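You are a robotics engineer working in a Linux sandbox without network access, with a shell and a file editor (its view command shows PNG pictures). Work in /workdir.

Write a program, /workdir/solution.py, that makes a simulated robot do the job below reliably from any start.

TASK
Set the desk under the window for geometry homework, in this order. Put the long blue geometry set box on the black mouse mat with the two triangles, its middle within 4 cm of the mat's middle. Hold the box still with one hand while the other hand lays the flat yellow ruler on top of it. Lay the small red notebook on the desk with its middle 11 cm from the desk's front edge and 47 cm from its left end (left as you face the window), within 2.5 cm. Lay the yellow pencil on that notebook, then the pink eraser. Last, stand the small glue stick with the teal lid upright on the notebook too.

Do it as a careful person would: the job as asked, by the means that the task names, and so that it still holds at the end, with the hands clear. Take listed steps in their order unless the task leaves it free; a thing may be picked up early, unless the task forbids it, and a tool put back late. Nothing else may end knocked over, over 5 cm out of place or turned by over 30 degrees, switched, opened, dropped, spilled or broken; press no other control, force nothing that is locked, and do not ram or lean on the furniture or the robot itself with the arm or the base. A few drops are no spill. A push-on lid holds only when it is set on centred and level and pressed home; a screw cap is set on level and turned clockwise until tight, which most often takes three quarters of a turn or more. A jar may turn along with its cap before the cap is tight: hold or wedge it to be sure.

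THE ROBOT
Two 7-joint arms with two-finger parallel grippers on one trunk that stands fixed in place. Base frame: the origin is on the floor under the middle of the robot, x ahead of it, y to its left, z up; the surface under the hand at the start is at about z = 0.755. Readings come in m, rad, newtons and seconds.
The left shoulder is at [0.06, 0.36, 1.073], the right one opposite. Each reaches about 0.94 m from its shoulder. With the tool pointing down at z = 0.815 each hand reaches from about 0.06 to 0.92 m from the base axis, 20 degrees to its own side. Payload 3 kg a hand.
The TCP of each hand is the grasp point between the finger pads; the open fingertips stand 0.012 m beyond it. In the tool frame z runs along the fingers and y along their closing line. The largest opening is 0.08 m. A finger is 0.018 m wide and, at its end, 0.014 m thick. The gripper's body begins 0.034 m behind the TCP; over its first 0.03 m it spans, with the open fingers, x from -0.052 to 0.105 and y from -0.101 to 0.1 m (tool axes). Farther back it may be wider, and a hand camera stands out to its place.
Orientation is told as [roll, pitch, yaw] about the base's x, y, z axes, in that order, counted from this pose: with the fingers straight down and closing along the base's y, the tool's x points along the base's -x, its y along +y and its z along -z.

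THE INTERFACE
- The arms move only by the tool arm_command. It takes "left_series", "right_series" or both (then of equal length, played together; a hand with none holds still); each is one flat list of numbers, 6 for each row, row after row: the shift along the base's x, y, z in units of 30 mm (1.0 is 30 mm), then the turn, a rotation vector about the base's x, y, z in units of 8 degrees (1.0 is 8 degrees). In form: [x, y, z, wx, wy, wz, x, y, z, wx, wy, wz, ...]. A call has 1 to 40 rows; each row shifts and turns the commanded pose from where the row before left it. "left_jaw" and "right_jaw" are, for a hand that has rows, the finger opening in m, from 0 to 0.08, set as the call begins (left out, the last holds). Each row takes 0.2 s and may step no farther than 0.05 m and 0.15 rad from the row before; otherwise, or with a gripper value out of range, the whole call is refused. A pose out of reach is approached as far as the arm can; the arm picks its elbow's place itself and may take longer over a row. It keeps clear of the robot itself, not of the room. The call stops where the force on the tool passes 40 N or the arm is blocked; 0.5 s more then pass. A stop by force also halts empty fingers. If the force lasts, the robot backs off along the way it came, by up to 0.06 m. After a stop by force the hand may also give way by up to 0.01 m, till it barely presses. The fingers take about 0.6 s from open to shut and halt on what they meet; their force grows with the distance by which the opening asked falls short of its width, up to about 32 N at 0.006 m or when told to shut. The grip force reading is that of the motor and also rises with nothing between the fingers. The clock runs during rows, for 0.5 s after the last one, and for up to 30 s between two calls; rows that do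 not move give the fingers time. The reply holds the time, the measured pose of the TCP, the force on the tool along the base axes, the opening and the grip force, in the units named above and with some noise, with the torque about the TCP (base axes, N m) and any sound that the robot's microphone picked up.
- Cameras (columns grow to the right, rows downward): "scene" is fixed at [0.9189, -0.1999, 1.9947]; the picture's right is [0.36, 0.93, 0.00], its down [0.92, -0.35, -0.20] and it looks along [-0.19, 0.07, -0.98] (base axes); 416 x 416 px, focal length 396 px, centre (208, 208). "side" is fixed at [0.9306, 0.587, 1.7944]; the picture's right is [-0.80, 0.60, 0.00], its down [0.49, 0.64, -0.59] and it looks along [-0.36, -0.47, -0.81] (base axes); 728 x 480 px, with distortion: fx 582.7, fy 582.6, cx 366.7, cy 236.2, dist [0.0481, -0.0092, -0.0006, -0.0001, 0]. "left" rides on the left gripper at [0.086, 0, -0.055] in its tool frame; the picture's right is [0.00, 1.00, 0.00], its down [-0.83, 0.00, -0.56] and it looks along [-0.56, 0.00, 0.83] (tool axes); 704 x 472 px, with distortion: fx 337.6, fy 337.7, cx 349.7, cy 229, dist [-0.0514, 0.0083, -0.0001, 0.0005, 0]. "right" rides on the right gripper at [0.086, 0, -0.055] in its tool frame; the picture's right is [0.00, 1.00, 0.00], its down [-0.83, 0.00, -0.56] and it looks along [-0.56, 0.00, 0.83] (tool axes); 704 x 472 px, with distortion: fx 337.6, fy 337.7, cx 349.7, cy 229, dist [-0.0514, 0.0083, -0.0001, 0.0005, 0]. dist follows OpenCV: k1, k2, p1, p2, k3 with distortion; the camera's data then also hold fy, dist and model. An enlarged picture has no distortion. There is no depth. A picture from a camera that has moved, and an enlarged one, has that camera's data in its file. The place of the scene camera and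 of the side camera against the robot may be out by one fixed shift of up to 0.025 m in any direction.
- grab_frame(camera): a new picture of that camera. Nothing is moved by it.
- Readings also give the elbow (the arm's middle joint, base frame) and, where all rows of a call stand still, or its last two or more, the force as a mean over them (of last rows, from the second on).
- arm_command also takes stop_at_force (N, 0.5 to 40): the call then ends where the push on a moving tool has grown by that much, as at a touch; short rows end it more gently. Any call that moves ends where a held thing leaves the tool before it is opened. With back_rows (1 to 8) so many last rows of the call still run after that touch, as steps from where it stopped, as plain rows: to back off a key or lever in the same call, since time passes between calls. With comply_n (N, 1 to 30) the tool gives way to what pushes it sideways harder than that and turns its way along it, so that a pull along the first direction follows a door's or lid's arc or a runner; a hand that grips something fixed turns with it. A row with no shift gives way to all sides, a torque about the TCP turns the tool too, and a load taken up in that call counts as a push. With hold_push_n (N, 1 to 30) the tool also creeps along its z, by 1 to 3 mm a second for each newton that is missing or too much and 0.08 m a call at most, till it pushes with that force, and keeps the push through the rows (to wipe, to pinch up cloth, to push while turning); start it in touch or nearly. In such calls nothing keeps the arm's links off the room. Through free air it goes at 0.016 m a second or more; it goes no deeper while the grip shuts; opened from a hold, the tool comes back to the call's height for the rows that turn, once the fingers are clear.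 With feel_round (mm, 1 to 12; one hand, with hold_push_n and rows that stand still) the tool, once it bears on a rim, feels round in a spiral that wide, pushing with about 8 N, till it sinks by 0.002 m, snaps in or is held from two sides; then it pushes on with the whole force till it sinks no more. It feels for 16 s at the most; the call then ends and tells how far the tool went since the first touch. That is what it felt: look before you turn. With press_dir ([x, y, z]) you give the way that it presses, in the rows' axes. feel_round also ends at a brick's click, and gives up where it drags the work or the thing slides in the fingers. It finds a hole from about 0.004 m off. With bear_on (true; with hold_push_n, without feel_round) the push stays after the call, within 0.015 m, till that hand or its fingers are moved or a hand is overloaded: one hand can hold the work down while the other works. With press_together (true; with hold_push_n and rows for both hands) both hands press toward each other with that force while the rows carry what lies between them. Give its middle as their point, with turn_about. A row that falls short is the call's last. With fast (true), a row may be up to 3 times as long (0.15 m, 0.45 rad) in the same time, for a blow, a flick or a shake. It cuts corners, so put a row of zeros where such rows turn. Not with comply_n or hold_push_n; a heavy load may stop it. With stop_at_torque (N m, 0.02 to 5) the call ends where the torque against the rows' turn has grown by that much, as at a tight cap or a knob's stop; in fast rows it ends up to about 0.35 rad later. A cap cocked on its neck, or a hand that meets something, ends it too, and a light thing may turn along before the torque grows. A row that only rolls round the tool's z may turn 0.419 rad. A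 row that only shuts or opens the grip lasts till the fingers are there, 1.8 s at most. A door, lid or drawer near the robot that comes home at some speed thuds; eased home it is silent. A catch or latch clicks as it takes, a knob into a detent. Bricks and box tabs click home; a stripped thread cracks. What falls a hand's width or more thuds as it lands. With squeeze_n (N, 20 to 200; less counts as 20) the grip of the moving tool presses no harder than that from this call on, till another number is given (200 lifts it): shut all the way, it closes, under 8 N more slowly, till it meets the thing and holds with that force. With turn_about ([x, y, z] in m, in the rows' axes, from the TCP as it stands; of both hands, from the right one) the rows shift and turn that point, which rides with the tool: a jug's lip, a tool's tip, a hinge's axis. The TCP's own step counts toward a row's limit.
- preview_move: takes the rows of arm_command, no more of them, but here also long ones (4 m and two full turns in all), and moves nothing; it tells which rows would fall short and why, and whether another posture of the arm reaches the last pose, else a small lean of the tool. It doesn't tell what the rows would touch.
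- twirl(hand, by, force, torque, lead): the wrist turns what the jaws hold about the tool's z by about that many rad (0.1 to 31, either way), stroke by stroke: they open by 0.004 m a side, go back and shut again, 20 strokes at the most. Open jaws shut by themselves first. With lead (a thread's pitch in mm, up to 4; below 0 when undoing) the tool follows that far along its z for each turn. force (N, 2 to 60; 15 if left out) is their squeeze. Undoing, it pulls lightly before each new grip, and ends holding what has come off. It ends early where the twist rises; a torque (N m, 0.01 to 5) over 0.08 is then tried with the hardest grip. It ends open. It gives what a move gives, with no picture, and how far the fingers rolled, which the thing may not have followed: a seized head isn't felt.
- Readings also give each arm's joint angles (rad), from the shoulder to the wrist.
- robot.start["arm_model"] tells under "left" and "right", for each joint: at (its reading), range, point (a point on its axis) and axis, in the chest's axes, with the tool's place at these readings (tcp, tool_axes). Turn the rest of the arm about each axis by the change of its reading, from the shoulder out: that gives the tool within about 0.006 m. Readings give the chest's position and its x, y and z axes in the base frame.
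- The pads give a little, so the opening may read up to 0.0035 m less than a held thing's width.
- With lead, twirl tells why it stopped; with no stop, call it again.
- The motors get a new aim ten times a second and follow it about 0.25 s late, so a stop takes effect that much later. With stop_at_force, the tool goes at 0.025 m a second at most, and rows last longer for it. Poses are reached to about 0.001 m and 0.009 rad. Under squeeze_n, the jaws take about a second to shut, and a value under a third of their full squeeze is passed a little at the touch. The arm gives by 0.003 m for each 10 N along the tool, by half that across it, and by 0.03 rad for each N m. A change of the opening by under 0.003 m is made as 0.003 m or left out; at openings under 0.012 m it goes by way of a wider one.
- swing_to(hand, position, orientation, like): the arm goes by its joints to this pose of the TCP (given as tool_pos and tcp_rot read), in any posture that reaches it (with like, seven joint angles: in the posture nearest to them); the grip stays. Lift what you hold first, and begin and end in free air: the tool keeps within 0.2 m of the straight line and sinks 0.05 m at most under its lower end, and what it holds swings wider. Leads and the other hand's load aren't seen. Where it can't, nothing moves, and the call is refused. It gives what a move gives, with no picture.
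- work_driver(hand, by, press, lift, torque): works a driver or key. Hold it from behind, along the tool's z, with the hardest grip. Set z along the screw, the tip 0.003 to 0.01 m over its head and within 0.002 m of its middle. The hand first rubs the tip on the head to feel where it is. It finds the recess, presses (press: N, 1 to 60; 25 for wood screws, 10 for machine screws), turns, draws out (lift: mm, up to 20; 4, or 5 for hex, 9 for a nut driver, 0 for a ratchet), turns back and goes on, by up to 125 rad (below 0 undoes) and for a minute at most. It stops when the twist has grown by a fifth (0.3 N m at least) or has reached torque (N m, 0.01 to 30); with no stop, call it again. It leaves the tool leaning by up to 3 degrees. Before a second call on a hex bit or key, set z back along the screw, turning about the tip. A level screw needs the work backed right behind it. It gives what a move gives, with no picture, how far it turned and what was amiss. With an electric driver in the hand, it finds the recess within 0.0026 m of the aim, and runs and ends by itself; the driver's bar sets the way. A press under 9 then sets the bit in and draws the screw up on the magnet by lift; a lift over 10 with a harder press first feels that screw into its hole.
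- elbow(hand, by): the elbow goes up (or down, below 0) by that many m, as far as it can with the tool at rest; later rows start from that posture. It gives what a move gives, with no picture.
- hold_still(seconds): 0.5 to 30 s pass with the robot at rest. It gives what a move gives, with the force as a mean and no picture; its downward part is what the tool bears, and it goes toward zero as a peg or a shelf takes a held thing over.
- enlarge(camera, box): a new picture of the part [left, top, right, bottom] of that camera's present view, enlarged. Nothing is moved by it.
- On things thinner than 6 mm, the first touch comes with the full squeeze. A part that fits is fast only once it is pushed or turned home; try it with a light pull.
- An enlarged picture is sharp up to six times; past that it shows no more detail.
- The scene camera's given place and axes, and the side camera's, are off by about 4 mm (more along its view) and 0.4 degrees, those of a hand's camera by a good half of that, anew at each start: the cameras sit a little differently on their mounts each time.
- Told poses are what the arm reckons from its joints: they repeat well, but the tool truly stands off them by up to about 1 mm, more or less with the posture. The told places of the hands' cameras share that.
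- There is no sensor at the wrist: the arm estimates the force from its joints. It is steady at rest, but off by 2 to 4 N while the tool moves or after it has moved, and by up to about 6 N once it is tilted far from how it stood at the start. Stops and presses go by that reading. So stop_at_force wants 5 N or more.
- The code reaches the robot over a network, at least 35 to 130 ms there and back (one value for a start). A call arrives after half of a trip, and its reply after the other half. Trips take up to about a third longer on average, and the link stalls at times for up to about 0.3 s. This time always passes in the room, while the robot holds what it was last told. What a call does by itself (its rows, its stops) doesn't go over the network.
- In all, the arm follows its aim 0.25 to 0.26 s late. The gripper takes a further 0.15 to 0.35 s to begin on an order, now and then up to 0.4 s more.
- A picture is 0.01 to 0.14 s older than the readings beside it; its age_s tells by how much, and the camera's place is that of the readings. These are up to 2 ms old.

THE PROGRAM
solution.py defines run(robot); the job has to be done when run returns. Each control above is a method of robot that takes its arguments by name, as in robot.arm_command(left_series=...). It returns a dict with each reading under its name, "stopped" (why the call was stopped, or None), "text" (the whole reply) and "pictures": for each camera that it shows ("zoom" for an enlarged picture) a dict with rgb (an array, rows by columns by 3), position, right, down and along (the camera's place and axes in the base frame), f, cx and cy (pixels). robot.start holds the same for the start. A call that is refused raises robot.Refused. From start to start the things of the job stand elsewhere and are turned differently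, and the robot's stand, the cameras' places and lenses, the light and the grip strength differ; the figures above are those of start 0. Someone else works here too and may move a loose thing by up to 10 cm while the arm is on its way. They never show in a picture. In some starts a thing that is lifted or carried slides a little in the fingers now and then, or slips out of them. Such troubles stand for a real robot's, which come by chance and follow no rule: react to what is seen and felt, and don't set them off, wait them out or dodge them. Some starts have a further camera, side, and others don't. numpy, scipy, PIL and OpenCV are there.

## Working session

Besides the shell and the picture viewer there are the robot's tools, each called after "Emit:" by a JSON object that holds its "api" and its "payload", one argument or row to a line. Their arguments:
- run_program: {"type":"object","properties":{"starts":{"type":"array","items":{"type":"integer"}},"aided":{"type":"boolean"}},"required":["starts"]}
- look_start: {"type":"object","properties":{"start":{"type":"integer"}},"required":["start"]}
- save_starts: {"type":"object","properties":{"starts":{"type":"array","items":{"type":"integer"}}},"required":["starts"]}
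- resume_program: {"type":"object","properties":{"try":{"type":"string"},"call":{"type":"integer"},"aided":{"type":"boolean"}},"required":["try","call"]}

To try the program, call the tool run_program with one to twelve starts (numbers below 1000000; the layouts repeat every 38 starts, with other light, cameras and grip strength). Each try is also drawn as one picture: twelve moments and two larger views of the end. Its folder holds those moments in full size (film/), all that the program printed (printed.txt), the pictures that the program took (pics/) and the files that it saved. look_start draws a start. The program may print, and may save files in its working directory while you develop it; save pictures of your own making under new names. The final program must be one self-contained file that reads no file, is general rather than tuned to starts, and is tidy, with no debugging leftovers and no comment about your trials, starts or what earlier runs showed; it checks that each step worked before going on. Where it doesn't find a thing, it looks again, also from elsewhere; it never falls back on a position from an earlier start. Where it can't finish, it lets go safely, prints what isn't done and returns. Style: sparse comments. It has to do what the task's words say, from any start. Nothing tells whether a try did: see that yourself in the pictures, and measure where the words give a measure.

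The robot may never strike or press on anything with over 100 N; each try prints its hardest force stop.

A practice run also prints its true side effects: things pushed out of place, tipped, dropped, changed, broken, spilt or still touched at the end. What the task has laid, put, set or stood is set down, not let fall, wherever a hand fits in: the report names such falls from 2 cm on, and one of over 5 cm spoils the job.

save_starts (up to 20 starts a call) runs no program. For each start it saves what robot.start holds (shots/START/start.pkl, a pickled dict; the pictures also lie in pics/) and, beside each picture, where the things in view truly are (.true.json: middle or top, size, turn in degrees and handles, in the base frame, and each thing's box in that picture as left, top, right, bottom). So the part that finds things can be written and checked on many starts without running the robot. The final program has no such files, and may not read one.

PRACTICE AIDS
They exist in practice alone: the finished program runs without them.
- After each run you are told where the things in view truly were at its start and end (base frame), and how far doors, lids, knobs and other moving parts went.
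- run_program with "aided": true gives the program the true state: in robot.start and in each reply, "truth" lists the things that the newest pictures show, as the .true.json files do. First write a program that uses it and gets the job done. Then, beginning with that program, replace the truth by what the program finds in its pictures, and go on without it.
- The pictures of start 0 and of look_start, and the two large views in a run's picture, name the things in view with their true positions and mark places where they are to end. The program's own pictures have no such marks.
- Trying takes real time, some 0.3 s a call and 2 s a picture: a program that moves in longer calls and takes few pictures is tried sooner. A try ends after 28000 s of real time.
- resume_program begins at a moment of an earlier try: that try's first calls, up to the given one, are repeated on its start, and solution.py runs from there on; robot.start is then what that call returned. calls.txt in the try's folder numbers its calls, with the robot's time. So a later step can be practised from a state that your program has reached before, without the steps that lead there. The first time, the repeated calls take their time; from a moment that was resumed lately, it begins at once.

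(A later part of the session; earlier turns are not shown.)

```bash
cd /workdir; mkdir -p dev; cat > dev/tr.py <<'E'
import json,glob,pickle,numpy as np
def truth(s):
    d={}
    for f in sorted(glob.glob(f'/workdir/shots/{s}/pics/*.true.json')):
        for t in json.load(open(f))['things']:
            key=t['name']
            if key=='workbook': key+=str(t['foot_top_z'][1])
            d.setdefault(key,t)
    return d
def start(s): return pickle.load(open(f'/workdir/shots/{s}/start.pkl','rb'))
E
cd dev; python3 -c "
from tr import *
T=[truth(s) for s in range(40)]
names=[]
for t in T:
    for k in t:
        if k not in names and not k.startswith('workbook'): names.append(k)
for n in names:
    print('==',n)
    for s,t in enumerate(T):
        if n in t:
            o=t[n]; print(s,o.get('centre',o.get('top')),o['size'],o['yaw'],o.get('tilt'),o.get('foot_top_z'))
" | head -330
```

```text
== geometry set box
0 [0.634, -0.325, 0.797] [0.22, 0.05, 0.085] -100.0 0 [0.755, 0.84]
1 [0.648, -0.458, 0.797] [0.22, 0.05, 0.085] 111.0 0 [0.755, 0.84]
2 [0.807, -0.518, 0.797] [0.22, 0.05, 0.085] 125.0 0 [0.755, 0.84]
3 [0.768, -0.343, 0.797] [0.22, 0.05, 0.085] -84.0 0 [0.755, 0.84]
4 [0.74, -0.32, 0.797] [0.22, 0.05, 0.085] 76.0 0 [0.755, 0.84]
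5 [0.581, -0.314, 0.797] [0.22, 0.05, 0.085] -147.0 0 [0.755, 0.84]
6 [0.717, -0.491, 0.797] [0.22, 0.05, 0.085] -61.0 0 [0.755, 0.84]
7 [0.802, -0.387, 0.797] [0.22, 0.05, 0.085] 132.0 0 [0.755, 0.84]
8 [0.788, -0.423, 0.797] [0.22, 0.05, 0.085] -125.0 0 [0.755, 0.84]
9 [0.693, -0.349, 0.797] [0.22, 0.05, 0.085] -161.0 0 [0.755, 0.84]
10 [0.747, -0.53, 0.797] [0.22, 0.05, 0.085] -171.0 0 [0.755, 0.84]
11 [0.6, -0.31, 0.797] [0.22, 0.05, 0.085] -90.0 0 [0.755, 0.84]
12 [0.669, -0.312, 0.797] [0.22, 0.05, 0.085] -161.0 0 [0.755, 0.84]
13 [0.741, -0.391, 0.797] [0.22, 0.05, 0.085] -151.0 0 [0.755, 0.84]
14 [0.758, -0.32, 0.797] [0.22, 0.05, 0.085] -125.0 0 [0.755, 0.84]
15 [0.569, -0.468, 0.797] [0.22, 0.05, 0.085] -91.0 0 [0.755, 0.84]
16 [0.756, -0.563, 0.797] [0.22, 0.05, 0.085] -110.0 0 [0.755, 0.84]
17 [0.763, -0.36, 0.797] [0.22, 0.05, 0.085] 129.0 0 [0.755, 0.84]
18 [0.517, -0.35, 0.797] [0.22, 0.05, 0.085] 16.0 0 [0.755, 0.84]
19 [0.592, -0.291, 0.797] [0.22, 0.05, 0.085] 90.0 0 [0.755, 0.84]
20 [0.503, -0.391, 0.797] [0.22, 0.05, 0.085] 65.0 0 [0.755, 0.84]
21 [0.651, -0.495, 0.797] [0.22, 0.05, 0.085] 108.0 0 [0.755, 0.84]
22 [0.666, -0.465, 0.797] [0.22, 0.05, 0.085] 61.0 0 [0.755, 0.84]
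23 [0.691, -0.241, 0.797] [0.22, 0.05, 0.085] -9.0 0 [0.755, 0.84]
24 [0.65, -0.26, 0.797] [0.22, 0.05, 0.085] -90.0 0 [0.755, 0.84]
25 [0.644, -0.491, 0.797] [0.22, 0.05, 0.085] 105.0 0 [0.755, 0.84]
26 [0.629, -0.321, 0.797] [0.22, 0.05, 0.085] -84.0 0 [0.755, 0.84]
27 [0.634, -0.355, 0.797] [0.22, 0.05, 0.085] -71.0 0 [0.755, 0.84]
28 [0.755, -0.489, 0.797] [0.22, 0.05, 0.085] 87.0 0 [0.755, 0.84]
29 [0.637, -0.505, 0.797] [0.22, 0.05, 0.085] 83.0 0 [0.755, 0.84]
30 [0.654, -0.47, 0.797] [0.22, 0.05, 0.085] 164.0 0 [0.755, 0.84]
31 [0.646, -0.272, 0.797] [0.22, 0.05, 0.085] -12.0 0 [0.755, 0.84]
32 [0.667, -0.53, 0.797] [0.22, 0.05, 0.085] 88.0 0 [0.755, 0.84]
33 [0.661, -0.308, 0.797] [0.22, 0.05, 0.085] -6.0 0 [0.755, 0.84]
34 [0.688, -0.269, 0.797] [0.22, 0.05, 0.085] 1.0 0 [0.755, 0.84]
35 [0.685, -0.539, 0.797] [0.22, 0.05, 0.085] -81.0 0 [0.755, 0.84]
36 [0.653, -0.342, 0.797] [0.22, 0.05, 0.085] -110.0 0 [0.755, 0.84]
37 [0.716, -0.304, 0.797] [0.22, 0.05, 0.085] -4.0 0 [0.755, 0.84]
38 [0.634, -0.325, 0.797] [0.22, 0.05, 0.085] -100.0 0 [0.755, 0.84]
39 [0.648, -0.458, 0.797] [0.22, 0.05, 0.085] 111.0 0 [0.755, 0.84]
== mouse mat
0 [0.72, -0.07, 0.756] [0.25, 0.2, 0.003] -90.0 0 [0.755, 0.758]
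1 [0.734, -0.091, 0.756] [0.25, 0.2, 0.003] 98.0 0 [0.755, 0.758]
2 [0.82, -0.07, 0.756] [0.25, 0.2, 0.003] -90.0 0 [0.755, 0.758]
3 [0.77, -0.02, 0.756] [0.25, 0.2, 0.003] -90.0 0 [0.755, 0.758]
4 [0.77, -0.07, 0.756] [0.25, 0.2, 0.003] -90.0 0 [0.755, 0.758]
5 [0.77, -0.07, 0.756] [0.25, 0.2, 0.003] -90.0 0 [0.755, 0.758]
6 [0.791, -0.036, 0.756] [0.25, 0.2, 0.003] -91.0 0 [0.755, 0.758]
7 [0.82, -0.12, 0.756] [0.25, 0.2, 0.003] -90.0 0 [0.755, 0.758]
8 [0.82, -0.07, 0.756] [0.25, 0.2, 0.003] -90.0 0 [0.755, 0.758]
9 [0.77, -0.12, 0.756] [0.25, 0.2, 0.003] -90.0 0 [0.755, 0.758]
10 [0.82, -0.12, 0.756] [0.25, 0.2, 0.003] -90.0 0 [0.755, 0.758]
11 [0.72, -0.07, 0.756] [0.25, 0.2, 0.003] -90.0 0 [0.755, 0.758]
12 [0.77, -0.02, 0.756] [0.25, 0.2, 0.003] -90.0 0 [0.755, 0.758]
13 [0.77, -0.12, 0.756] [0.25, 0.2, 0.003] -90.0 0 [0.755, 0.758]
14 [0.77, -0.02, 0.756] [0.25, 0.2, 0.003] -90.0 0 [0.755, 0.758]
15 [0.72, -0.07, 0.756] [0.25, 0.2, 0.003] -90.0 0 [0.755, 0.758]
16 [0.79, -0.128, 0.756] [0.25, 0.2, 0.003] 98.0 0 [0.755, 0.758]
17 [0.77, -0.12, 0.756] [0.25, 0.2, 0.003] -90.0 0 [0.755, 0.758]
18 [0.72, -0.12, 0.756] [0.25, 0.2, 0.003] -90.0 0 [0.755, 0.758]
19 [0.77, -0.07, 0.756] [0.25, 0.2, 0.003] -90.0 0 [0.755, 0.758]
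20 [0.605, -0.08, 0.756] [0.25, 0.2, 0.003] 96.0 0 [0.755, 0.758]
21 [0.72, -0.07, 0.756] [0.25, 0.2, 0.003] -90.0 0 [0.755, 0.758]
22 [0.753, -0.099, 0.756] [0.25, 0.2, 0.003] 90.0 0 [0.755, 0.758]
23 [0.77, -0.02, 0.756] [0.25, 0.2, 0.003] -90.0 0 [0.755, 0.758]
24 [0.77, -0.02, 0.756] [0.25, 0.2, 0.003] -90.0 0 [0.755, 0.758]
25 [0.77, -0.07, 0.756] [0.25, 0.2, 0.003] -90.0 0 [0.755, 0.758]
26 [0.77, -0.02, 0.756] [0.25, 0.2, 0.003] -90.0 0 [0.755, 0.758]
27 [0.72, -0.07, 0.756] [0.25, 0.2, 0.003] -90.0 0 [0.755, 0.758]
28 [0.82, -0.12, 0.756] [0.25, 0.2, 0.003] -90.0 0 [0.755, 0.758]
29 [0.77, -0.12, 0.756] [0.25, 0.2, 0.003] -90.0 0 [0.755, 0.758]
30 [0.72, -0.02, 0.756] [0.25, 0.2, 0.003] -90.0 0 [0.755, 0.758]
31 [0.77, -0.07, 0.756] [0.25, 0.2, 0.003] -90.0 0 [0.755, 0.758]
32 [0.77, -0.07, 0.756] [0.25, 0.2, 0.003] -90.0 0 [0.755, 0.758]
33 [0.82, -0.07, 0.756] [0.25, 0.2, 0.003] -90.0 0 [0.755, 0.758]
34 [0.77, -0.07, 0.756] [0.25, 0.2, 0.003] -90.0 0 [0.755, 0.758]
35 [0.77, -0.07, 0.756] [0.25, 0.2, 0.003] -90.0 0 [0.755, 0.758]
36 [0.794, -0.036, 0.756] [0.25, 0.2, 0.003] 82.0 0 [0.755, 0.758]
37 [0.77, -0.12, 0.756] [0.25, 0.2, 0.003] -90.0 0 [0.755, 0.758]
38 [0.72, -0.07, 0.756] [0.25, 0.2, 0.003] -90.0 0 [0.755, 0.758]
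39 [0.734, -0.091, 0.756] [0.25, 0.2, 0.003] 98.0 0 [0.755, 0.758]
== ruler
0 [0.482, -0.201, 0.756] [0.16, 0.034, 0.003] 55.0 0 [0.755, 0.758]
1 [0.514, -0.067, 0.756] [0.16, 0.034, 0.003] -93.0 0 [0.755, 0.758]
2 [0.602, -0.083, 0.756] [0.16, 0.034, 0.003] -105.0 0 [0.755, 0.758]
3 [0.526, 0.048, 0.756] [0.16, 0.034, 0.003] 89.0 0 [0.755, 0.758]
4 [0.579, -0.093, 0.756] [0.16, 0.034, 0.003] 95.0 0 [0.755, 0.758]
5 [0.516, -0.017, 0.756] [0.16, 0.034, 0.003] -93.0 0 [0.755, 0.758]
6 [0.595, 0.087, 0.756] [0.16, 0.034, 0.003] 68.0 0 [0.755, 0.758]
7 [0.605, 0.007, 0.756] [0.16, 0.034, 0.003] -59.0 0 [0.755, 0.758]
8 [0.579, -0.059, 0.756] [0.16, 0.034, 0.003] -107.0 0 [0.755, 0.758]
9 [0.538, -0.125, 0.756] [0.16, 0.034, 0.003] -121.0 0 [0.755, 0.758]
10 [0.601, -0.128, 0.756] [0.16, 0.034, 0.003] -90.0 0 [0.755, 0.758]
11 [0.57, -0.078, 0.756] [0.16, 0.034, 0.003] 113.0 0 [0.755, 0.758]
12 [0.565, 0.008, 0.756] [0.16, 0.034, 0.003] -8.0 0 [0.755, 0.758]
13 [0.536, -0.059, 0.756] [0.16, 0.034, 0.003] -105.0 0 [0.755, 0.758]
14 [0.521, 0.045, 0.756] [0.16, 0.034, 0.003] -87.0 0 [0.755, 0.758]
15 [0.499, -0.209, 0.756] [0.16, 0.034, 0.003] 93.0 0 [0.755, 0.758]
16 [0.54, 0.014, 0.756] [0.16, 0.034, 0.003] -135.0 0 [0.755, 0.758]
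17 [0.566, -0.022, 0.756] [0.16, 0.034, 0.003] -79.0 0 [0.755, 0.758]
18 [0.511, -0.126, 0.756] [0.16, 0.034, 0.003] 100.0 0 [0.755, 0.758]
19 [0.527, 0.07, 0.756] [0.16, 0.034, 0.003] 71.0 0 [0.755, 0.758]
20 [0.403, 0.031, 0.756] [0.16, 0.034, 0.003] 28.0 0 [0.755, 0.758]
21 [0.491, 0.059, 0.756] [0.16, 0.034, 0.003] 79.0 0 [0.755, 0.758]
22 [0.465, -0.194, 0.756] [0.16, 0.034, 0.003] -107.0 0 [0.755, 0.758]
23 [0.572, 0.002, 0.756] [0.16, 0.034, 0.003] -95.0 0 [0.755, 0.758]
24 [0.581, 0.111, 0.756] [0.16, 0.034, 0.003] -133.0 0 [0.755, 0.758]
25 [0.539, 0.003, 0.756] [0.16, 0.034, 0.003] 74.0 0 [0.755, 0.758]
26 [0.535, 0.075, 0.756] [0.16, 0.034, 0.003] 114.0 0 [0.755, 0.758]
27 [0.519, -0.277, 0.756] [0.16, 0.034, 0.003] -102.0 0 [0.755, 0.758]
28 [0.583, -0.131, 0.756] [0.16, 0.034, 0.003] -59.0 0 [0.755, 0.758]
29 [0.572, 0.015, 0.756] [0.16, 0.034, 0.003] -11.0 0 [0.755, 0.758]
30 [0.505, -0.085, 0.756] [0.16, 0.034, 0.003] -72.0 0 [0.755, 0.758]
31 [0.554, -0.056, 0.756] [0.16, 0.034, 0.003] -81.0 0 [0.755, 0.758]
32 [0.555, -0.074, 0.756] [0.16, 0.034, 0.003] -86.0 0 [0.755, 0.758]
33 [0.598, 0.106, 0.756] [0.16, 0.034, 0.003] 172.0 0 [0.755, 0.758]
34 [0.509, -0.175, 0.756] [0.16, 0.034, 0.003] 80.0 0 [0.755, 0.758]
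35 [0.555, 0.023, 0.756] [0.16, 0.034, 0.003] -179.0 0 [0.755, 0.758]
36 [0.577, 0.069, 0.756] [0.16, 0.034, 0.003] -166.0 0 [0.755, 0.758]
37 [0.595, -0.101, 0.756] [0.16, 0.034, 0.003] 101.0 0 [0.755, 0.758]
38 [0.482, -0.201, 0.756] [0.16, 0.034, 0.003] 54.0 0 [0.755, 0.758]
39 [0.514, -0.067, 0.756] [0.16, 0.034, 0.003] -93.0 0 [0.755, 0.758]
== notebook
0 [0.56, 0.368, 0.81] [0.097, 0.139, 0.013] 1.0 0 [0.803, 0.816]
1 [0.56, 0.368, 0.81] [0.097, 0.139, 0.013] 1.0 0 [0.803, 0.816]
2 [0.66, 0.368, 0.81] [0.097, 0.139, 0.013] 1.0 0 [0.803, 0.816]
3 [0.61, 0.418, 0.81] [0.097, 0.139, 0.013] 1.0 0 [0.803, 0.816]
4 [0.61, 0.368, 0.81] [0.097, 0.139, 0.013] 1.0 0 [0.803, 0.816]
5 [0.61, 0.368, 0.81] [0.097, 0.139, 0.013] 1.0 0 [0.803, 0.816]
6 [0.61, 0.368, 0.81] [0.097, 0.139, 0.013] 1.0 0 [0.803, 0.816]
7 [0.66, 0.318, 0.81] [0.097, 0.139, 0.013] 1.0 0 [0.803, 0.816]
8 [0.66, 0.368, 0.81] [0.097, 0.139, 0.013] 1.0 0 [0.803, 0.816]
9 [0.61, 0.318, 0.81] [0.097, 0.139, 0.013] 1.0 0 [0.803, 0.816]
10 [0.66, 0.318, 0.81] [0.097, 0.139, 0.013] 1.0 0 [0.803, 0.816]
11 [0.56, 0.368, 0.81] [0.097, 0.139, 0.013] 1.0 0 [0.803, 0.816]
12 [0.61, 0.418, 0.81] [0.097, 0.139, 0.013] 1.0 0 [0.803, 0.816]
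13 [0.61, 0.318, 0.81] [0.097, 0.139, 0.013] 1.0 0 [0.803, 0.816]
14 [0.61, 0.418, 0.81] [0.097, 0.139, 0.013] 1.0 0 [0.803, 0.816]
15 [0.56, 0.368, 0.81] [0.097, 0.139, 0.013] 1.0 0 [0.803, 0.816]
16 [0.61, 0.318, 0.81] [0.097, 0.139, 0.013] 1.0 0 [0.803, 0.816]
17 [0.61, 0.318, 0.81] [0.097, 0.139, 0.013] 1.0 0 [0.803, 0.816]
18 [0.56, 0.318, 0.81] [0.097, 0.139, 0.013] 1.0 0 [0.803, 0.816]
19 [0.61, 0.368, 0.81] [0.097, 0.139, 0.013] 1.0 0 [0.803, 0.816]
20 [0.41, 0.368, 0.81] [0.097, 0.139, 0.013] 1.0 0 [0.803, 0.816]
21 [0.56, 0.368, 0.81] [0.097, 0.139, 0.013] 1.0 0 [0.803, 0.816]
22 [0.56, 0.318, 0.81] [0.097, 0.139, 0.013] 1.0 0 [0.803, 0.816]
23 [0.61, 0.418, 0.81] [0.097, 0.139, 0.013] 1.0 0 [0.803, 0.816]
24 [0.61, 0.418, 0.81] [0.097, 0.139, 0.013] 1.0 0 [0.803, 0.816]
25 [0.61, 0.368, 0.81] [0.097, 0.139, 0.013] 1.0 0 [0.803, 0.816]
26 [0.61, 0.418, 0.81] [0.097, 0.139, 0.013] 1.0 0 [0.803, 0.816]
27 [0.56, 0.368, 0.81] [0.097, 0.139, 0.013] 1.0 0 [0.803, 0.816]
28 [0.66, 0.318, 0.81] [0.097, 0.139, 0.013] 1.0 0 [0.803, 0.816]
29 [0.61, 0.318, 0.81] [0.097, 0.139, 0.013] 1.0 0 [0.803, 0.816]
30 [0.56, 0.418, 0.81] [0.097, 0.139, 0.013] 1.0 0 [0.803, 0.816]
31 [0.61, 0.368, 0.81] [0.097, 0.139, 0.013] 1.0 0 [0.803, 0.816]
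32 [0.61, 0.368, 0.81] [0.097, 0.139, 0.013] 1.0 0 [0.803, 0.816]
33 [0.66, 0.368, 0.81] [0.097, 0.139, 0.013] 1.0 0 [0.803, 0.816]
34 [0.61, 0.368, 0.81] [0.097, 0.139, 0.013] 1.0 0 [0.803, 0.816]
35 [0.61, 0.368, 0.81] [0.097, 0.139, 0.013] 1.0 0 [0.803, 0.816]
36 [0.61, 0.368, 0.81] [0.097, 0.139, 0.013] 1.0 0 [0.803, 0.816]
37 [0.61, 0.318, 0.81] [0.097, 0.139, 0.013] 1.0 0 [0.803, 0.816]
38 [0.56, 0.368, 0.81] [0.097, 0.139, 0.013] 1.0 0 [0.803, 0.816]
39 [0.56, 0.368, 0.81] [0.097, 0.139, 0.013] 1.0 0 [0.803, 0.816]
== window desk
0 [0.74, -0.05, 0.755] [1.12, 0.56] -90.0 None None
1 [0.74, -0.05, 0.755] [1.12, 0.56] -90.0 None None
2 [0.84, -0.05, 0.755] [1.12, 0.56] -90.0 None None
3 [0.79, 0.0, 0.755] [1.12, 0.56] -90.0 None None
4 [0.79, -0.05, 0.755] [1.12, 0.56] -90.0 None None
5 [0.79, -0.05, 0.755] [1.12, 0.56] -90.0 None None
6 [0.79, -0.05, 0.755] [1.12, 0.56] -90.0 None None
7 [0.84, -0.1, 0.755] [1.12, 0.56] -90.0 None None
8 [0.84, -0.05, 0.755] [1.12, 0.56] -90.0 None None
9 [0.79, -0.1, 0.755] [1.12, 0.56] -90.0 None None
10 [0.84, -0.1, 0.755] [1.12, 0.56] -90.0 None None
11 [0.74, -0.05, 0.755] [1.12, 0.56] -90.0 None None
12 [0.79, 0.0, 0.755] [1.12, 0.56] -90.0 None None
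13 [0.79, -0.1, 0.755] [1.12, 0.56] -90.0 None None
14 [0.79, 0.0, 0.755] [1.12, 0.56] -90.0 None None
15 [0.74, -0.05, 0.755] [1.12, 0.56] -90.0 None None
16 [0.79, -0.1, 0.755] [1.12, 0.56] -90.0 None None
17 [0.79, -0.1, 0.755] [1.12, 0.56] -90.0 None None
18 [0.74, -0.1, 0.755] [1.12, 0.56] -90.0 None None
19 [0.79, -0.05, 0.755] [1.12, 0.56] -90.0 None None
20 [0.59, -0.05, 0.755] [1.12, 0.56] -90.0 None None
21 [0.74, -0.05, 0.755] [1.12, 0.56] -90.0 None None
22 [0.74, -0.1, 0.755] [1.12, 0.56] -90.0 None None
23 [0.79, 0.0, 0.755] [1.12, 0.56] -90.0 None None
24 [0.79, 0.0, 0.755] [1.12, 0.56] -90.0 None None
25 [0.79, -0.05, 0.755] [1.12, 0.56] -90.0 None None
26 [0.79, 0.0, 0.755] [1.12, 0.56] -90.0 None None
27 [0.74, -0.05, 0.755] [1.12, 0.56] -90.0 None None
28 [0.84, -0.1, 0.755] [1.12, 0.56] -90.0 None None
29 [0.79, -0.1, 0.755] [1.12, 0.56] -90.0 None None
30 [0.74, 0.0, 0.755] [1.12, 0.56] -90.0 None None
31 [0.79, -0.05, 0.755] [1.12, 0.56] -90.0 None None
32 [0.79, -0.05, 0.755] [1.12, 0.56] -90.0 None None
33 [0.84, -0.05, 0.755] [1.12, 0.56] -90.0 None None
34 [0.79, -0.05, 0.755] [1.12, 0.56] -90.0 None None
35 [0.79, -0.05, 0.755] [1.12, 0.56] -90.0 None None
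36 [0.79, -0.05, 0.755] [1.12, 0.56] -90.0 None None
37 [0.79, -0.1, 0.755] [1.12, 0.56] -90.0 None None
38 [0.74, -0.05, 0.755] [1.12, 0.56] -90.0 None None
39 [0.74, -0.05, 0.755] [1.12, 0.56] -90.0 None None
== pencil
0 [0.57, -0.12, 0.758] [0.172, 0.008, 0.007] -90.0 0 [0.755, 0.762]
1 [0.557, -0.156, 0.758] [0.172, 0.008, 0.007] 89.0 0 [0.755, 0.762]
2 [0.67, -0.12, 0.758] [0.172, 0.008, 0.007] -90.0 0 [0.755, 0.762]
3 [0.556, -0.136, 0.758] [0.172, 0.008, 0.007] -60.0 0 [0.755, 0.762]
4 [0.524, -0.119, 0.758] [0.172, 0.008, 0.007] -87.0 0 [0.755, 0.762]
5 [0.716, -0.291, 0.758] [0.172, 0.008, 0.007] -99.0 0 [0.755, 0.762]
6 [0.757, -0.283, 0.758] [0.172, 0.008, 0.007] 89.0 0 [0.755, 0.762]
7 [0.67, -0.17, 0.758] [0.172, 0.008, 0.007] -90.0 0 [0.755, 0.762]
8 [0.659, -0.182, 0.758] [0.172, 0.008, 0.007] -98.0 0 [0.755, 0.762]
9 [0.62, -0.17, 0.758] [0.172, 0.008, 0.007] -90.0 0 [0.755, 0.762]
10 [0.645, -0.185, 0.758] [0.172, 0.008, 0.007] -93.0 0 [0.755, 0.762]
11 [0.519, -0.317, 0.758] [0.172, 0.008, 0.007] -98.0 0 [0.755, 0.762]
12 [0.585, -0.141, 0.758] [0.172, 0.008, 0.007] 90.0 0 [0.755, 0.762]
13 [0.551, -0.216, 0.758] [0.172, 0.008, 0.007] -5.0 0 [0.755, 0.762]
14 [0.569, -0.079, 0.758] [0.172, 0.008, 0.007] -4.0 0 [0.755, 0.762]
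15 [0.57, -0.12, 0.758] [0.172, 0.008, 0.007] -90.0 0 [0.755, 0.762]
16 [0.722, -0.354, 0.758] [0.172, 0.008, 0.007] -19.0 0 [0.755, 0.762]
17 [0.523, -0.272, 0.758] [0.172, 0.008, 0.007] 109.0 0 [0.755, 0.762]
18 [0.721, -0.348, 0.758] [0.172, 0.008, 0.007] 147.0 0 [0.755, 0.762]
19 [0.724, -0.313, 0.758] [0.172, 0.008, 0.007] 84.0 0 [0.755, 0.762]
20 [0.327, -0.309, 0.758] [0.172, 0.008, 0.007] -116.0 0 [0.755, 0.762]
21 [0.538, -0.124, 0.758] [0.172, 0.008, 0.007] -142.0 0 [0.755, 0.762]
22 [0.594, -0.249, 0.758] [0.172, 0.008, 0.007] 97.0 0 [0.755, 0.762]
23 [0.62, -0.07, 0.758] [0.172, 0.008, 0.007] -90.0 0 [0.755, 0.762]
24 [0.583, -0.249, 0.758] [0.172, 0.008, 0.007] -105.0 0 [0.755, 0.762]
25 [0.62, -0.12, 0.758] [0.172, 0.008, 0.007] -90.0 0 [0.755, 0.762]
26 [0.509, -0.269, 0.758] [0.172, 0.008, 0.007] 97.0 0 [0.755, 0.762]
27 [0.57, -0.12, 0.758] [0.172, 0.008, 0.007] -90.0 0 [0.755, 0.762]
28 [0.67, -0.17, 0.758] [0.172, 0.008, 0.007] -90.0 0 [0.755, 0.762]
29 [0.62, -0.17, 0.758] [0.172, 0.008, 0.007] -90.0 0 [0.755, 0.762]
30 [0.643, -0.298, 0.758] [0.172, 0.008, 0.007] 175.0 0 [0.755, 0.762]
31 [0.63, -0.117, 0.758] [0.172, 0.008, 0.007] -75.0 0 [0.755, 0.762]
32 [0.573, -0.247, 0.758] [0.172, 0.008, 0.007] -26.0 0 [0.755, 0.762]
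33 [0.651, -0.17, 0.758] [0.172, 0.008, 0.007] 88.0 0 [0.755, 0.762]
34 [0.608, -0.112, 0.758] [0.172, 0.008, 0.007] -83.0 0 [0.755, 0.762]
35 [0.62, -0.12, 0.758] [0.172, 0.008, 0.007] -90.0 0 [0.755, 0.762]
36 [0.62, -0.12, 0.758] [0.172, 0.008, 0.007] -90.0 0 [0.755, 0.762]
37 [0.569, -0.289, 0.758] [0.172, 0.008, 0.007] 91.0 0 [0.755, 0.762]
38 [0.57, -0.12, 0.758] [0.172, 0.008, 0.007] -90.0 0 [0.755, 0.762]
39 [0.557, -0.156, 0.758] [0.172, 0.008, 0.007] 89.0 0 [0.755, 0.762]
== big pink eraser
0 [0.755, -0.415, 0.764] [0.06, 0.026, 0.018] 81.0 0 [0.755, 0.773]
1 [0.495, -0.241, 0.764] [0.06, 0.026, 0.018] 41.0 0 [0.755, 0.773]
2 [0.649, -0.478, 0.764] [0.06, 0.026, 0.018] 46.0 0 [0.755, 0.773]
3 [0.617, -0.375, 0.764] [0.06, 0.026, 0.018] 21.0 0 [0.755, 0.773]
4 [0.615, -0.323, 0.764] [0.06, 0.026, 0.018] -66.0 0 [0.755, 0.773]
5 [0.723, -0.458, 0.764] [0.06, 0.026, 0.018] 159.0 0 [0.755, 0.773]
6 [0.532, -0.251, 0.764] [0.06, 0.026, 0.018] -152.0 0 [0.755, 0.773]
7 [0.658, -0.547, 0.764] [0.06, 0.026, 0.018] -30.0 0 [0.755, 0.773]
8 [0.751, -0.263, 0.764] [0.06, 0.026, 0.018] 161.0 0 [0.755, 0.773]
9 [0.692, -0.52, 0.764] [0.06, 0.026, 0.018] 51.0 0 [0.755, 0.773]
10 [0.588, -0.383, 0.764] [0.06, 0.026, 0.018] -103.0 0 [0.755, 0.773]
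11 [0.573, -0.53, 0.764] [0.06, 0.026, 0.018] 62.0 0 [0.755, 0.773]
12 [0.705, -0.47, 0.764] [0.06, 0.026, 0.018] -46.0 0 [0.755, 0.773]
13 [0.521, -0.285, 0.764] [0.06, 0.026, 0.018] -1.0 0 [0.755, 0.773]
14 [0.532, -0.294, 0.764] [0.06, 0.026, 0.018] 122.0 0 [0.755, 0.773]
15 [0.64, -0.533, 0.764] [0.06, 0.026, 0.018] -118.0 0 [0.755, 0.773]
16 [0.603, -0.51, 0.764] [0.06, 0.026, 0.018] 93.0 0 [0.755, 0.773]
17 [0.779, -0.55, 0.764] [0.06, 0.026, 0.018] 144.0 0 [0.755, 0.773]
18 [0.613, -0.594, 0.764] [0.06, 0.026, 0.018] -119.0 0 [0.755, 0.773]
19 [0.821, -0.324, 0.764] [0.06, 0.026, 0.018] -177.0 0 [0.755, 0.773]
20 [0.619, -0.369, 0.764] [0.06, 0.026, 0.018] 123.0 0 [0.755, 0.773]
21 [0.721, -0.269, 0.764] [0.06, 0.026, 0.018] 89.0 0 [0.755, 0.773]
22 [0.485, -0.413, 0.764] [0.06, 0.026, 0.018] 167.0 0 [0.755, 0.773]
23 [0.624, -0.449, 0.764] [0.06, 0.026, 0.018] 59.0 0 [0.755, 0.773]
24 [0.753, -0.401, 0.764] [0.06, 0.026, 0.018] -173.0 0 [0.755, 0.773]
25 [0.756, -0.509, 0.764] [0.06, 0.026, 0.018] -104.0 0 [0.755, 0.773]
26 [0.743, -0.519, 0.764] [0.06, 0.026, 0.018] -103.0 0 [0.755, 0.773]
27 [0.744, -0.466, 0.764] [0.06, 0.026, 0.018] 99.0 0 [0.755, 0.773]
28 [0.657, -0.502, 0.764] [0.06, 0.026, 0.018] -63.0 0 [0.755, 0.773]
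29 [0.787, -0.373, 0.764] [0.06, 0.026, 0.018] 41.0 0 [0.755, 0.773]
30 [0.737, -0.236, 0.764] [0.06, 0.026, 0.018] 42.0 0 [0.755, 0.773]
31 [0.669, -0.508, 0.764] [0.06, 0.026, 0.018] 145.0 0 [0.755, 0.773]
32 [0.636, -0.364, 0.764] [0.06, 0.026, 0.018] 152.0 0 [0.755, 0.773]
33 [0.695, -0.539, 0.764] [0.06, 0.026, 0.018] 159.0 0 [0.755, 0.773]
34 [0.724, -0.374, 0.764] [0.06, 0.026, 0.018] -131.0 0 [0.755, 0.773]
35 [0.56, -0.408, 0.764] [0.06, 0.026, 0.018] -1.0 0 [0.755, 0.773]
36 [0.777, -0.527, 0.764] [0.06, 0.026, 0.018] -71.0 0 [0.755, 0.773]
37 [0.719, -0.595, 0.764] [0.06, 0.026, 0.018] -25.0 0 [0.755, 0.773]
38 [0.755, -0.415, 0.764] [0.06, 0.026, 0.018] 81.0 0 [0.755, 0.773]
39 [0.495, -0.241, 0.764] [0.06, 0.026, 0.018] 41.0 0 [0.755, 0.773]
== glue stick
0 [0.66, 0.13, 0.78] [0.026, 0.026, 0.051] -90.0 0 [0.755, 0.806]
1 [0.66, 0.13, 0.78] [0.026, 0.026, 0.051] -90.0 0 [0.755, 0.806]
2 [0.76, 0.13, 0.78] [0.026, 0.026, 0.051] -90.0 0 [0.755, 0.806]
3 [0.71, 0.18, 0.78] [0.026, 0.026, 0.051] -90.0 0 [0.755, 0.806]
4 [0.71, 0.13, 0.78] [0.026, 0.026, 0.051] -90.0 0 [0.755, 0.806]
5 [0.71, 0.13, 0.78] [0.026, 0.026, 0.051] -90.0 0 [0.755, 0.806]
6 [0.71, 0.13, 0.78] [0.026, 0.026, 0.051] -90.0 0 [0.755, 0.806]
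7 [0.76, 0.08, 0.78] [0.026, 0.026, 0.051] -90.0 0 [0.755, 0.806]
8 [0.76, 0.13, 0.78] [0.026, 0.026, 0.051] -90.0 0 [0.755, 0.806]
9 [0.71, 0.08, 0.78] [0.026, 0.026, 0.051] -90.0 0 [0.755, 0.806]
10 [0.76, 0.08, 0.78] [0.026, 0.026, 0.051] -90.0 0 [0.755, 0.806]
11 [0.66, 0.13, 0.78] [0.026, 0.026, 0.051] -90.0 0 [0.755, 0.806]
12 [0.71, 0.18, 0.78] [0.026, 0.026, 0.051] -90.0 0 [0.755, 0.806]
13 [0.71, 0.08, 0.78] [0.026, 0.026, 0.051] -90.0 0 [0.755, 0.806]
14 [0.71, 0.18, 0.78] [0.026, 0.026, 0.051] -90.0 0 [0.755, 0.806]
15 [0.66, 0.13, 0.78] [0.026, 0.026, 0.051] -90.0 0 [0.755, 0.806]
16 [0.71, 0.08, 0.78] [0.026, 0.026, 0.051] -90.0 0 [0.755, 0.806]
17 [0.71, 0.08, 0.78] [0.026, 0.026, 0.051] -90.0 0 [0.755, 0.806]
18 [0.66, 0.08, 0.78] [0.026, 0.026, 0.051] -90.0 0 [0.755, 0.806]
19 [0.71, 0.13, 0.78] [0.026, 0.026, 0.051] -90.0 0 [0.755, 0.806]
20 [0.51, 0.13, 0.78] [0.026, 0.026, 0.051] -90.0 0 [0.755, 0.806]
21 [0.66, 0.13, 0.78] [0.026, 0.026, 0.051] -90.0 0 [0.755, 0.806]
22 [0.66, 0.08, 0.78] [0.026, 0.026, 0.051] -90.0 0 [0.755, 0.806]
23 [0.71, 0.18, 0.78] [0.026, 0.026, 0.051] -90.0 0 [0.755, 0.806]
24 [0.71, 0.18, 0.78] [0.026, 0.026, 0.051] -90.0 0 [0.755, 0.806]
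25 [0.71, 0.13, 0.78] [0.026, 0.026, 0.051] -90.0 0 [0.755, 0.806]
26 [0.71, 0.18, 0.78] [0.026, 0.026, 0.051] -90.0 0 [0.755, 0.806]
27 [0.66, 0.13, 0.78] [0.026, 0.026, 0.051] -90.0 0 [0.755, 0.806]
28 [0.76, 0.08, 0.78] [0.026, 0.026, 0.051] -90.0 0 [0.755, 0.806]
29 [0.71, 0.08, 0.78] [0.026, 0.026, 0.051] -90.0 0 [0.755, 0.806]
30 [0.66, 0.18, 0.78] [0.026, 0.026, 0.051] -90.0 0 [0.755, 0.806]
31 [0.71, 0.13, 0.78] [0.026, 0.026, 0.051] -90.0 0 [0.755, 0.806]
32 [0.71, 0.13, 0.78] [0.026, 0.026, 0.051] -90.0 0 [0.755, 0.806]
33 [0.76, 0.13, 0.78] [0.026, 0.026, 0.051] -90.0 0 [0.755, 0.806]
34 [0.71, 0.13, 0.78] [0.026, 0.026, 0.051] -90.0 0 [0.755, 0.806]
35 [0.71, 0.13, 0.78] [0.026, 0.026, 0.051] -90.0 0 [0.755, 0.806]
36 [0.71, 0.13, 0.78] [0.026, 0.026, 0.051] -90.0 0 [0.755, 0.806]
37 [0.71, 0.08, 0.78] [0.026, 0.026, 0.051] -90.0 0 [0.755, 0.806]
38 [0.66, 0.13, 0.78] [0.026, 0.026, 0.051] -90.0 0 [0.755, 0.806]
39 [0.66, 0.13, 0.78] [0.026, 0.026, 0.051] -90.0 0 [0.755, 0.806]
== earphone case
0 [0.67, 0.365, 0.828] [0.085, 0.1, 0.05] -85.0 0 [0.803, 0.853]Traceback (most recent call last):
  File "<string>", line 12, in <module>
    o=t[n]; print(s,o.get('centre',o.get('top')),o['size'],o['yaw'],o.get('tilt'),o.get('foot_top_z'))
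                                                 ~^^^^^^^^
KeyError: 'size'
Exception ignored on flushing sys.stdout:
BrokenPipeError: [Errno 32] Broken pipe
```

```bash
cd /workdir/dev; python3 -c "
from tr import *
import cv2
for s in range(40):
    st=start(s); p=st['pictures']
    print(s,st['left_tool_pos'],st['right_tool_pos'],st['left_tcp_rot'],st['right_tcp_rot'],st['chest position'],list(p), p['scene']['position'],p['scene']['rgb'].shape,p['scene']['f'],p['left']['rgb'].shape,p['left']['f'])
for k in range(4):
    ims=[cv2.resize(start(s)['pictures']['scene']['rgb'],(416,416)) for s in range(k*12,min(40,k*12+12))]
    while len(ims)<12: ims.append(ims[0]*0)
    cv2.imwrite(f'sc{k}.png',np.vstack([np.hstack(ims[i*4:i*4+4]) for i in range(3)])[...,::-1])
"
```

```text
0 [0.6085, 0.2966, 1.0631] [0.5351, -0.2494, 1.0558] [0.0, 0.0, 0.0] [0.0, 0.0, 0.0] [0.0001, 0.0002, 1.0731] ['scene', 'right', 'left', 'side'] [ 0.9189 -0.1999  1.9947] (416, 416, 3) 396.5 (472, 704, 3) 337.6
1 [0.5692, 0.1652, 1.0379] [0.5583, -0.2629, 0.9837] [0.0, 0.0, 0.0] [0.0, 0.0, -0.002] [0.0, 0.0, 1.0729] ['scene', 'right', 'left', 'side'] [0.6177 0.1353 2.0334] (416, 416, 3) 381.5 (472, 704, 3) 337.6
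2 [0.5587, 0.148, 0.9912] [0.5801, -0.2269, 1.0376] [0.0, 0.0, 0.0] [0.0, 0.0, 0.0] [0.0001, -0.0, 1.0728] ['scene', 'right', 'left', 'side'] [ 0.9656 -0.5033  2.2956] (416, 416, 3) 378.5 (472, 704, 3) 337.6
3 [0.6075, 0.2271, 1.0544] [0.4834, -0.177, 1.0818] [0.0, 0.0, 0.0] [0.0, 0.0, 0.001] [-0.0002, -0.0001, 1.073] ['scene', 'right', 'left', 'side'] [0.8651 0.0111 2.0254] (416, 416, 3) 344.2 (472, 704, 3) 337.6
4 [0.6278, 0.263, 1.0156] [0.6389, -0.2689, 1.0089] [0.0, 0.0, 0.0] [0.0, -0.002, 0.0] [0.0002, -0.0001, 1.0729] ['scene', 'right', 'left', 'side'] [1.0735 0.1429 1.9563] (416, 416, 3) 322.7 (472, 704, 3) 337.6
5 [0.6303, 0.2486, 1.0274] [0.4867, -0.1882, 1.0258] [0.0, 0.0, 0.0] [0.0, 0.0, -0.002] [0.0001, -0.0001, 1.0729] ['scene', 'right', 'left', 'side'] [0.8789 0.3519 1.9492] (416, 416, 3) 405.1 (472, 704, 3) 337.6
6 [0.5792, 0.2438, 0.9911] [0.5157, -0.2433, 0.9982] [0.0, 0.0, 0.0] [0.0, 0.0, 0.0] [-0.0001, 0.0, 1.073] ['scene', 'right', 'left', 'side'] [0.7921 0.0436 2.0428] (416, 416, 3) 321.2 (472, 704, 3) 337.6
7 [0.5954, 0.226, 0.9901] [0.3475, -0.6662, 1.0071] [0.0, 0.0, 0.0] [-0.002, 0.0, 0.0] [0.0003, 0.0, 1.0729] ['scene', 'right', 'left', 'side'] [ 1.0577 -0.2117  1.9929] (416, 416, 3) 327.5 (472, 704, 3) 337.6
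8 [0.551, 0.2493, 1.0762] [0.5296, -0.224, 1.0157] [0.0, 0.0, 0.0] [0.0, 0.001, -0.004] [0.0001, 0.0001, 1.073] ['scene', 'right', 'left', 'side'] [1.0468 0.0745 1.9909] (416, 416, 3) 322.6 (472, 704, 3) 337.6
9 [0.5418, 0.1399, 1.0874] [0.6259, -0.2754, 1.0496] [0.0, 0.0, 0.0] [0.0, 0.0, 0.001] [0.0001, -0.0, 1.0732] ['scene', 'right', 'left', 'side'] [ 0.7148 -0.0063  2.0326] (416, 416, 3) 336.5 (472, 704, 3) 337.6
10 [0.5815, 0.2148, 1.0894] [0.4972, -0.2216, 1.076] [0.001, 0.0, 0.0] [0.0, 0.0, 0.0] [-0.0001, 0.0, 1.073] ['scene', 'right', 'left', 'side'] [ 0.8122 -0.5307  1.9619] (416, 416, 3) 295.7 (472, 704, 3) 337.6
11 [0.5652, 0.2569, 1.0536] [0.5156, -0.1787, 1.0879] [0.0, 0.0, 0.0] [0.0, 0.0, 0.002] [0.0, 0.0002, 1.0731] ['scene', 'right', 'left', 'side'] [ 0.9002 -0.2844  1.9842] (416, 416, 3) 362.9 (472, 704, 3) 337.6
12 [0.5568, 0.2436, 0.99] [0.4732, -0.2177, 1.0578] [0.0, 0.0, 0.0] [0.0, 0.002, 0.0] [-0.0001, -0.0, 1.073] ['scene', 'right', 'left', 'side'] [ 0.7699 -0.0561  2.0336] (416, 416, 3) 343.3 (472, 704, 3) 337.6
13 [0.5077, 0.1919, 1.0028] [0.35, -0.6638, 1.0453] [0.0, 0.0, -0.002] [0.002, -0.002, -0.005] [-0.0, -0.0001, 1.0731] ['scene', 'right', 'left', 'side'] [ 1.0075 -0.1458  2.002 ] (416, 416, 3) 361.6 (472, 704, 3) 337.6
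14 [0.5771, 0.3055, 1.0641] [0.5378, -0.1634, 0.9995] [0.0, 0.0, 0.0] [-0.002, 0.002, 0.002] [-0.0, -0.0001, 1.0731] ['scene', 'right', 'left', 'side'] [ 0.9934 -0.0032  2.0072] (416, 416, 3) 359.3 (472, 704, 3) 337.6
15 [0.5969, 0.1852, 0.9886] [0.5215, -0.2838, 1.0591] [0.0, 0.0, 0.0] [0.0, 0.002, -0.002] [0.0001, -0.0, 1.073] ['scene', 'right', 'left', 'side'] [0.7322 0.0667 2.0278] (416, 416, 3) 315.8 (472, 704, 3) 337.6
16 [0.5982, 0.1404, 1.019] [0.4918, -0.2674, 1.0814] [0.0, 0.0, 0.002] [-0.002, 0.002, 0.0] [-0.0002, -0.0, 1.073] ['scene', 'right', 'left', 'side'] [ 1.0334 -0.1489  1.9798] (416, 416, 3) 366.2 (472, 704, 3) 337.6
17 [0.6228, 0.1612, 0.9853] [0.5922, -0.3461, 1.0121] [0.0, 0.0, 0.002] [0.0, 0.0, -0.002] [0.0, 0.0001, 1.0731] ['scene', 'right', 'left', 'side'] [1.089  0.1136 1.9465] (416, 416, 3) 360.0 (472, 704, 3) 337.6
18 [0.5229, 0.1902, 1.0309] [0.5456, -0.3633, 0.992] [-0.002, 0.002, 0.001] [0.0, -0.002, 0.0] [-0.0, -0.0001, 1.0731] ['scene', 'right', 'left', 'side'] [0.5792 0.2107 1.9965] (416, 416, 3) 387.7 (472, 704, 3) 337.6
19 [0.4936, 0.2035, 1.0041] [0.5649, -0.2285, 1.0233] [0.0, 0.002, -0.004] [0.0, 0.0, 0.0] [-0.0001, 0.0001, 1.0729] ['scene', 'right', 'left', 'side'] [ 0.9514 -0.3067  1.9788] (416, 416, 3) 356.9 (472, 704, 3) 337.6
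20 [0.5962, 0.2472, 1.049] [0.5187, -0.2868, 1.057] [0.0, 0.0, -0.003] [0.0, 0.0, 0.0] [-0.0003, 0.0001, 1.0732] ['scene', 'right', 'left', 'side'] [ 0.5631 -0.4967  2.3157] (416, 416, 3) 412.4 (472, 704, 3) 337.6
21 [0.6624, 0.2075, 1.071] [0.5773, -0.2146, 1.0149] [0.0, 0.002, 0.0] [0.0, 0.0, 0.0] [-0.0001, 0.0002, 1.073] ['scene', 'right', 'left', 'side'] [0.7497 0.1759 2.0098] (416, 416, 3) 378.7 (472, 704, 3) 337.6
22 [0.6274, 0.2102, 1.0569] [0.5364, -0.3876, 0.9873] [-0.002, -0.002, 0.002] [0.0, 0.0, 0.0] [0.0001, -0.0001, 1.0731] ['scene', 'right', 'left', 'side'] [1.0357 0.0893 1.9579] (416, 416, 3) 317.5 (472, 704, 3) 337.6
23 [0.6301, 0.281, 0.9822] [0.6282, -0.2436, 1.0915] [-0.001, -0.002, -0.004] [0.0, 0.0, 0.0] [-0.0001, -0.0001, 1.0731] ['scene', 'right', 'left', 'side'] [ 1.1064 -0.0145  1.9619] (416, 416, 3) 361.3 (472, 704, 3) 337.6
24 [0.528, 0.2968, 1.0792] [0.6535, -0.2097, 0.9869] [0.0, 0.0, 0.0] [0.0, 0.0, 0.0] [0.0002, -0.0001, 1.0731] ['scene', 'right', 'left', 'side'] [ 1.0437 -0.2883  1.9446] (416, 416, 3) 331.6 (472, 704, 3) 337.6
25 [0.4886, 0.2074, 0.9827] [0.6357, -0.2881, 1.0785] [0.0, 0.002, -0.002] [0.0, 0.0, 0.0] [-0.0002, 0.0, 1.0733] ['scene', 'right', 'left', 'side'] [ 0.9077 -0.2393  2.0019] (416, 416, 3) 308.0 (472, 704, 3) 337.6
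26 [0.5334, 0.2042, 1.0672] [0.5031, -0.2049, 1.0582] [0.0, 0.0, -0.002] [0.0, 0.0, -0.002] [0.0001, -0.0001, 1.0732] ['scene', 'right', 'left', 'side'] [ 0.902  -0.2486  1.9913] (416, 416, 3) 270.2 (472, 704, 3) 337.6
27 [0.6137, 0.1759, 1.0183] [0.6382, -0.2794, 1.065] [-0.002, 0.0, 0.002] [0.0, 0.0, -0.002] [-0.0001, -0.0001, 1.0728] ['scene', 'right', 'left', 'side'] [0.7508 0.1976 2.0047] (416, 416, 3) 350.5 (472, 704, 3) 337.6
28 [0.6102, 0.1896, 0.9938] [0.3335, -0.6783, 1.0003] [0.0, 0.0, 0.0] [0.0, 0.0, 0.0] [0.0, -0.0001, 1.0729] ['scene', 'right', 'left', 'side'] [0.8201 0.0666 2.0273] (416, 416, 3) 326.4 (472, 704, 3) 337.6
29 [0.5448, 0.2284, 1.0706] [0.4426, -0.2949, 1.0888] [0.0, 0.0, 0.0] [0.0, 0.002, 0.0] [0.0001, -0.0, 1.0731] ['scene', 'right', 'left', 'side'] [ 0.7029 -0.5002  1.9622] (416, 416, 3) 340.6 (472, 704, 3) 337.6
30 [0.5395, 0.2693, 1.0908] [0.5956, -0.2979, 1.0763] [-0.001, 0.0, 0.0] [0.0, 0.002, 0.0] [-0.0, 0.0001, 1.0732] ['scene', 'right', 'left', 'side'] [0.776  0.164  2.0181] (416, 416, 3) 358.2 (472, 704, 3) 337.6
31 [0.5547, 0.2739, 1.0703] [0.5675, -0.1884, 1.0154] [0.0, 0.0, 0.0] [0.0, -0.002, -0.002] [-0.0001, 0.0001, 1.0729] ['scene', 'right', 'left', 'side'] [0.8979 0.3131 1.9585] (416, 416, 3) 404.0 (472, 704, 3) 337.6
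32 [0.6601, 0.2251, 0.995] [0.4591, -0.2633, 1.0201] [0.002, 0.0, 0.0] [-0.001, 0.0, 0.0] [-0.0, -0.0, 1.073] ['scene', 'right', 'left', 'side'] [0.7502 0.189  1.9937] (416, 416, 3) 383.3 (472, 704, 3) 337.6
33 [0.5002, 0.1641, 1.0869] [0.5339, -0.172, 1.0437] [0.0, 0.0, 0.0] [0.0, 0.002, 0.002] [-0.0001, -0.0002, 1.0731] ['scene', 'right', 'left', 'side'] [ 0.7546 -0.3426  1.9981] (416, 416, 3) 290.2 (472, 704, 3) 337.6
34 [0.6066, 0.3406, 1.033] [0.5105, -0.1996, 1.0274] [0.0, 0.0, 0.0] [0.0, 0.0, 0.0] [-0.0001, -0.0, 1.0731] ['scene', 'right', 'left', 'side'] [ 0.9094 -0.1453  2.0139] (416, 416, 3) 407.7 (472, 704, 3) 337.6
35 [0.5853, 0.2105, 1.01] [0.5952, -0.2847, 1.0786] [0.0, 0.0, 0.0] [0.0, 0.0, 0.0] [-0.0, 0.0001, 1.073] ['scene', 'right', 'left', 'side'] [ 0.9291 -0.1885  1.9958] (416, 416, 3) 303.3 (472, 704, 3) 337.6
36 [0.5868, 0.2082, 1.0459] [0.5802, -0.2926, 0.9933] [0.0, 0.0, 0.0] [0.0, -0.002, 0.002] [-0.0003, -0.0, 1.0729] ['scene', 'right', 'left', 'side'] [ 0.8998 -0.2449  2.0027] (416, 416, 3) 276.1 (472, 704, 3) 337.6
37 [0.6548, 0.2437, 1.0631] [0.5847, -0.3538, 1.0874] [-0.002, -0.001, 0.0] [0.0, 0.0, 0.0] [-0.0, 0.0, 1.0731] ['scene', 'right', 'left', 'side'] [ 0.9776 -0.2404  1.9937] (416, 416, 3) 407.7 (472, 704, 3) 337.6
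38 [0.5389, 0.2502, 1.0046] [0.602, -0.2224, 1.0461] [0.0, 0.0, 0.0] [0.0, 0.0, -0.002] [-0.0001, -0.0002, 1.073] ['scene', 'right', 'left', 'side'] [0.8952 0.2161 1.9777] (416, 416, 3) 370.9 (472, 704, 3) 337.6
39 [0.6148, 0.168, 0.9851] [0.5956, -0.3092, 1.0453] [0.0, 0.0, -0.001] [0.0, 0.0, 0.0] [0.0, 0.0, 1.0732] ['scene', 'right', 'left', 'side'] [9.1180e-01 6.0000e-04 2.0127e+00] (416, 416, 3) 334.8 (472, 704, 3) 337.6
```

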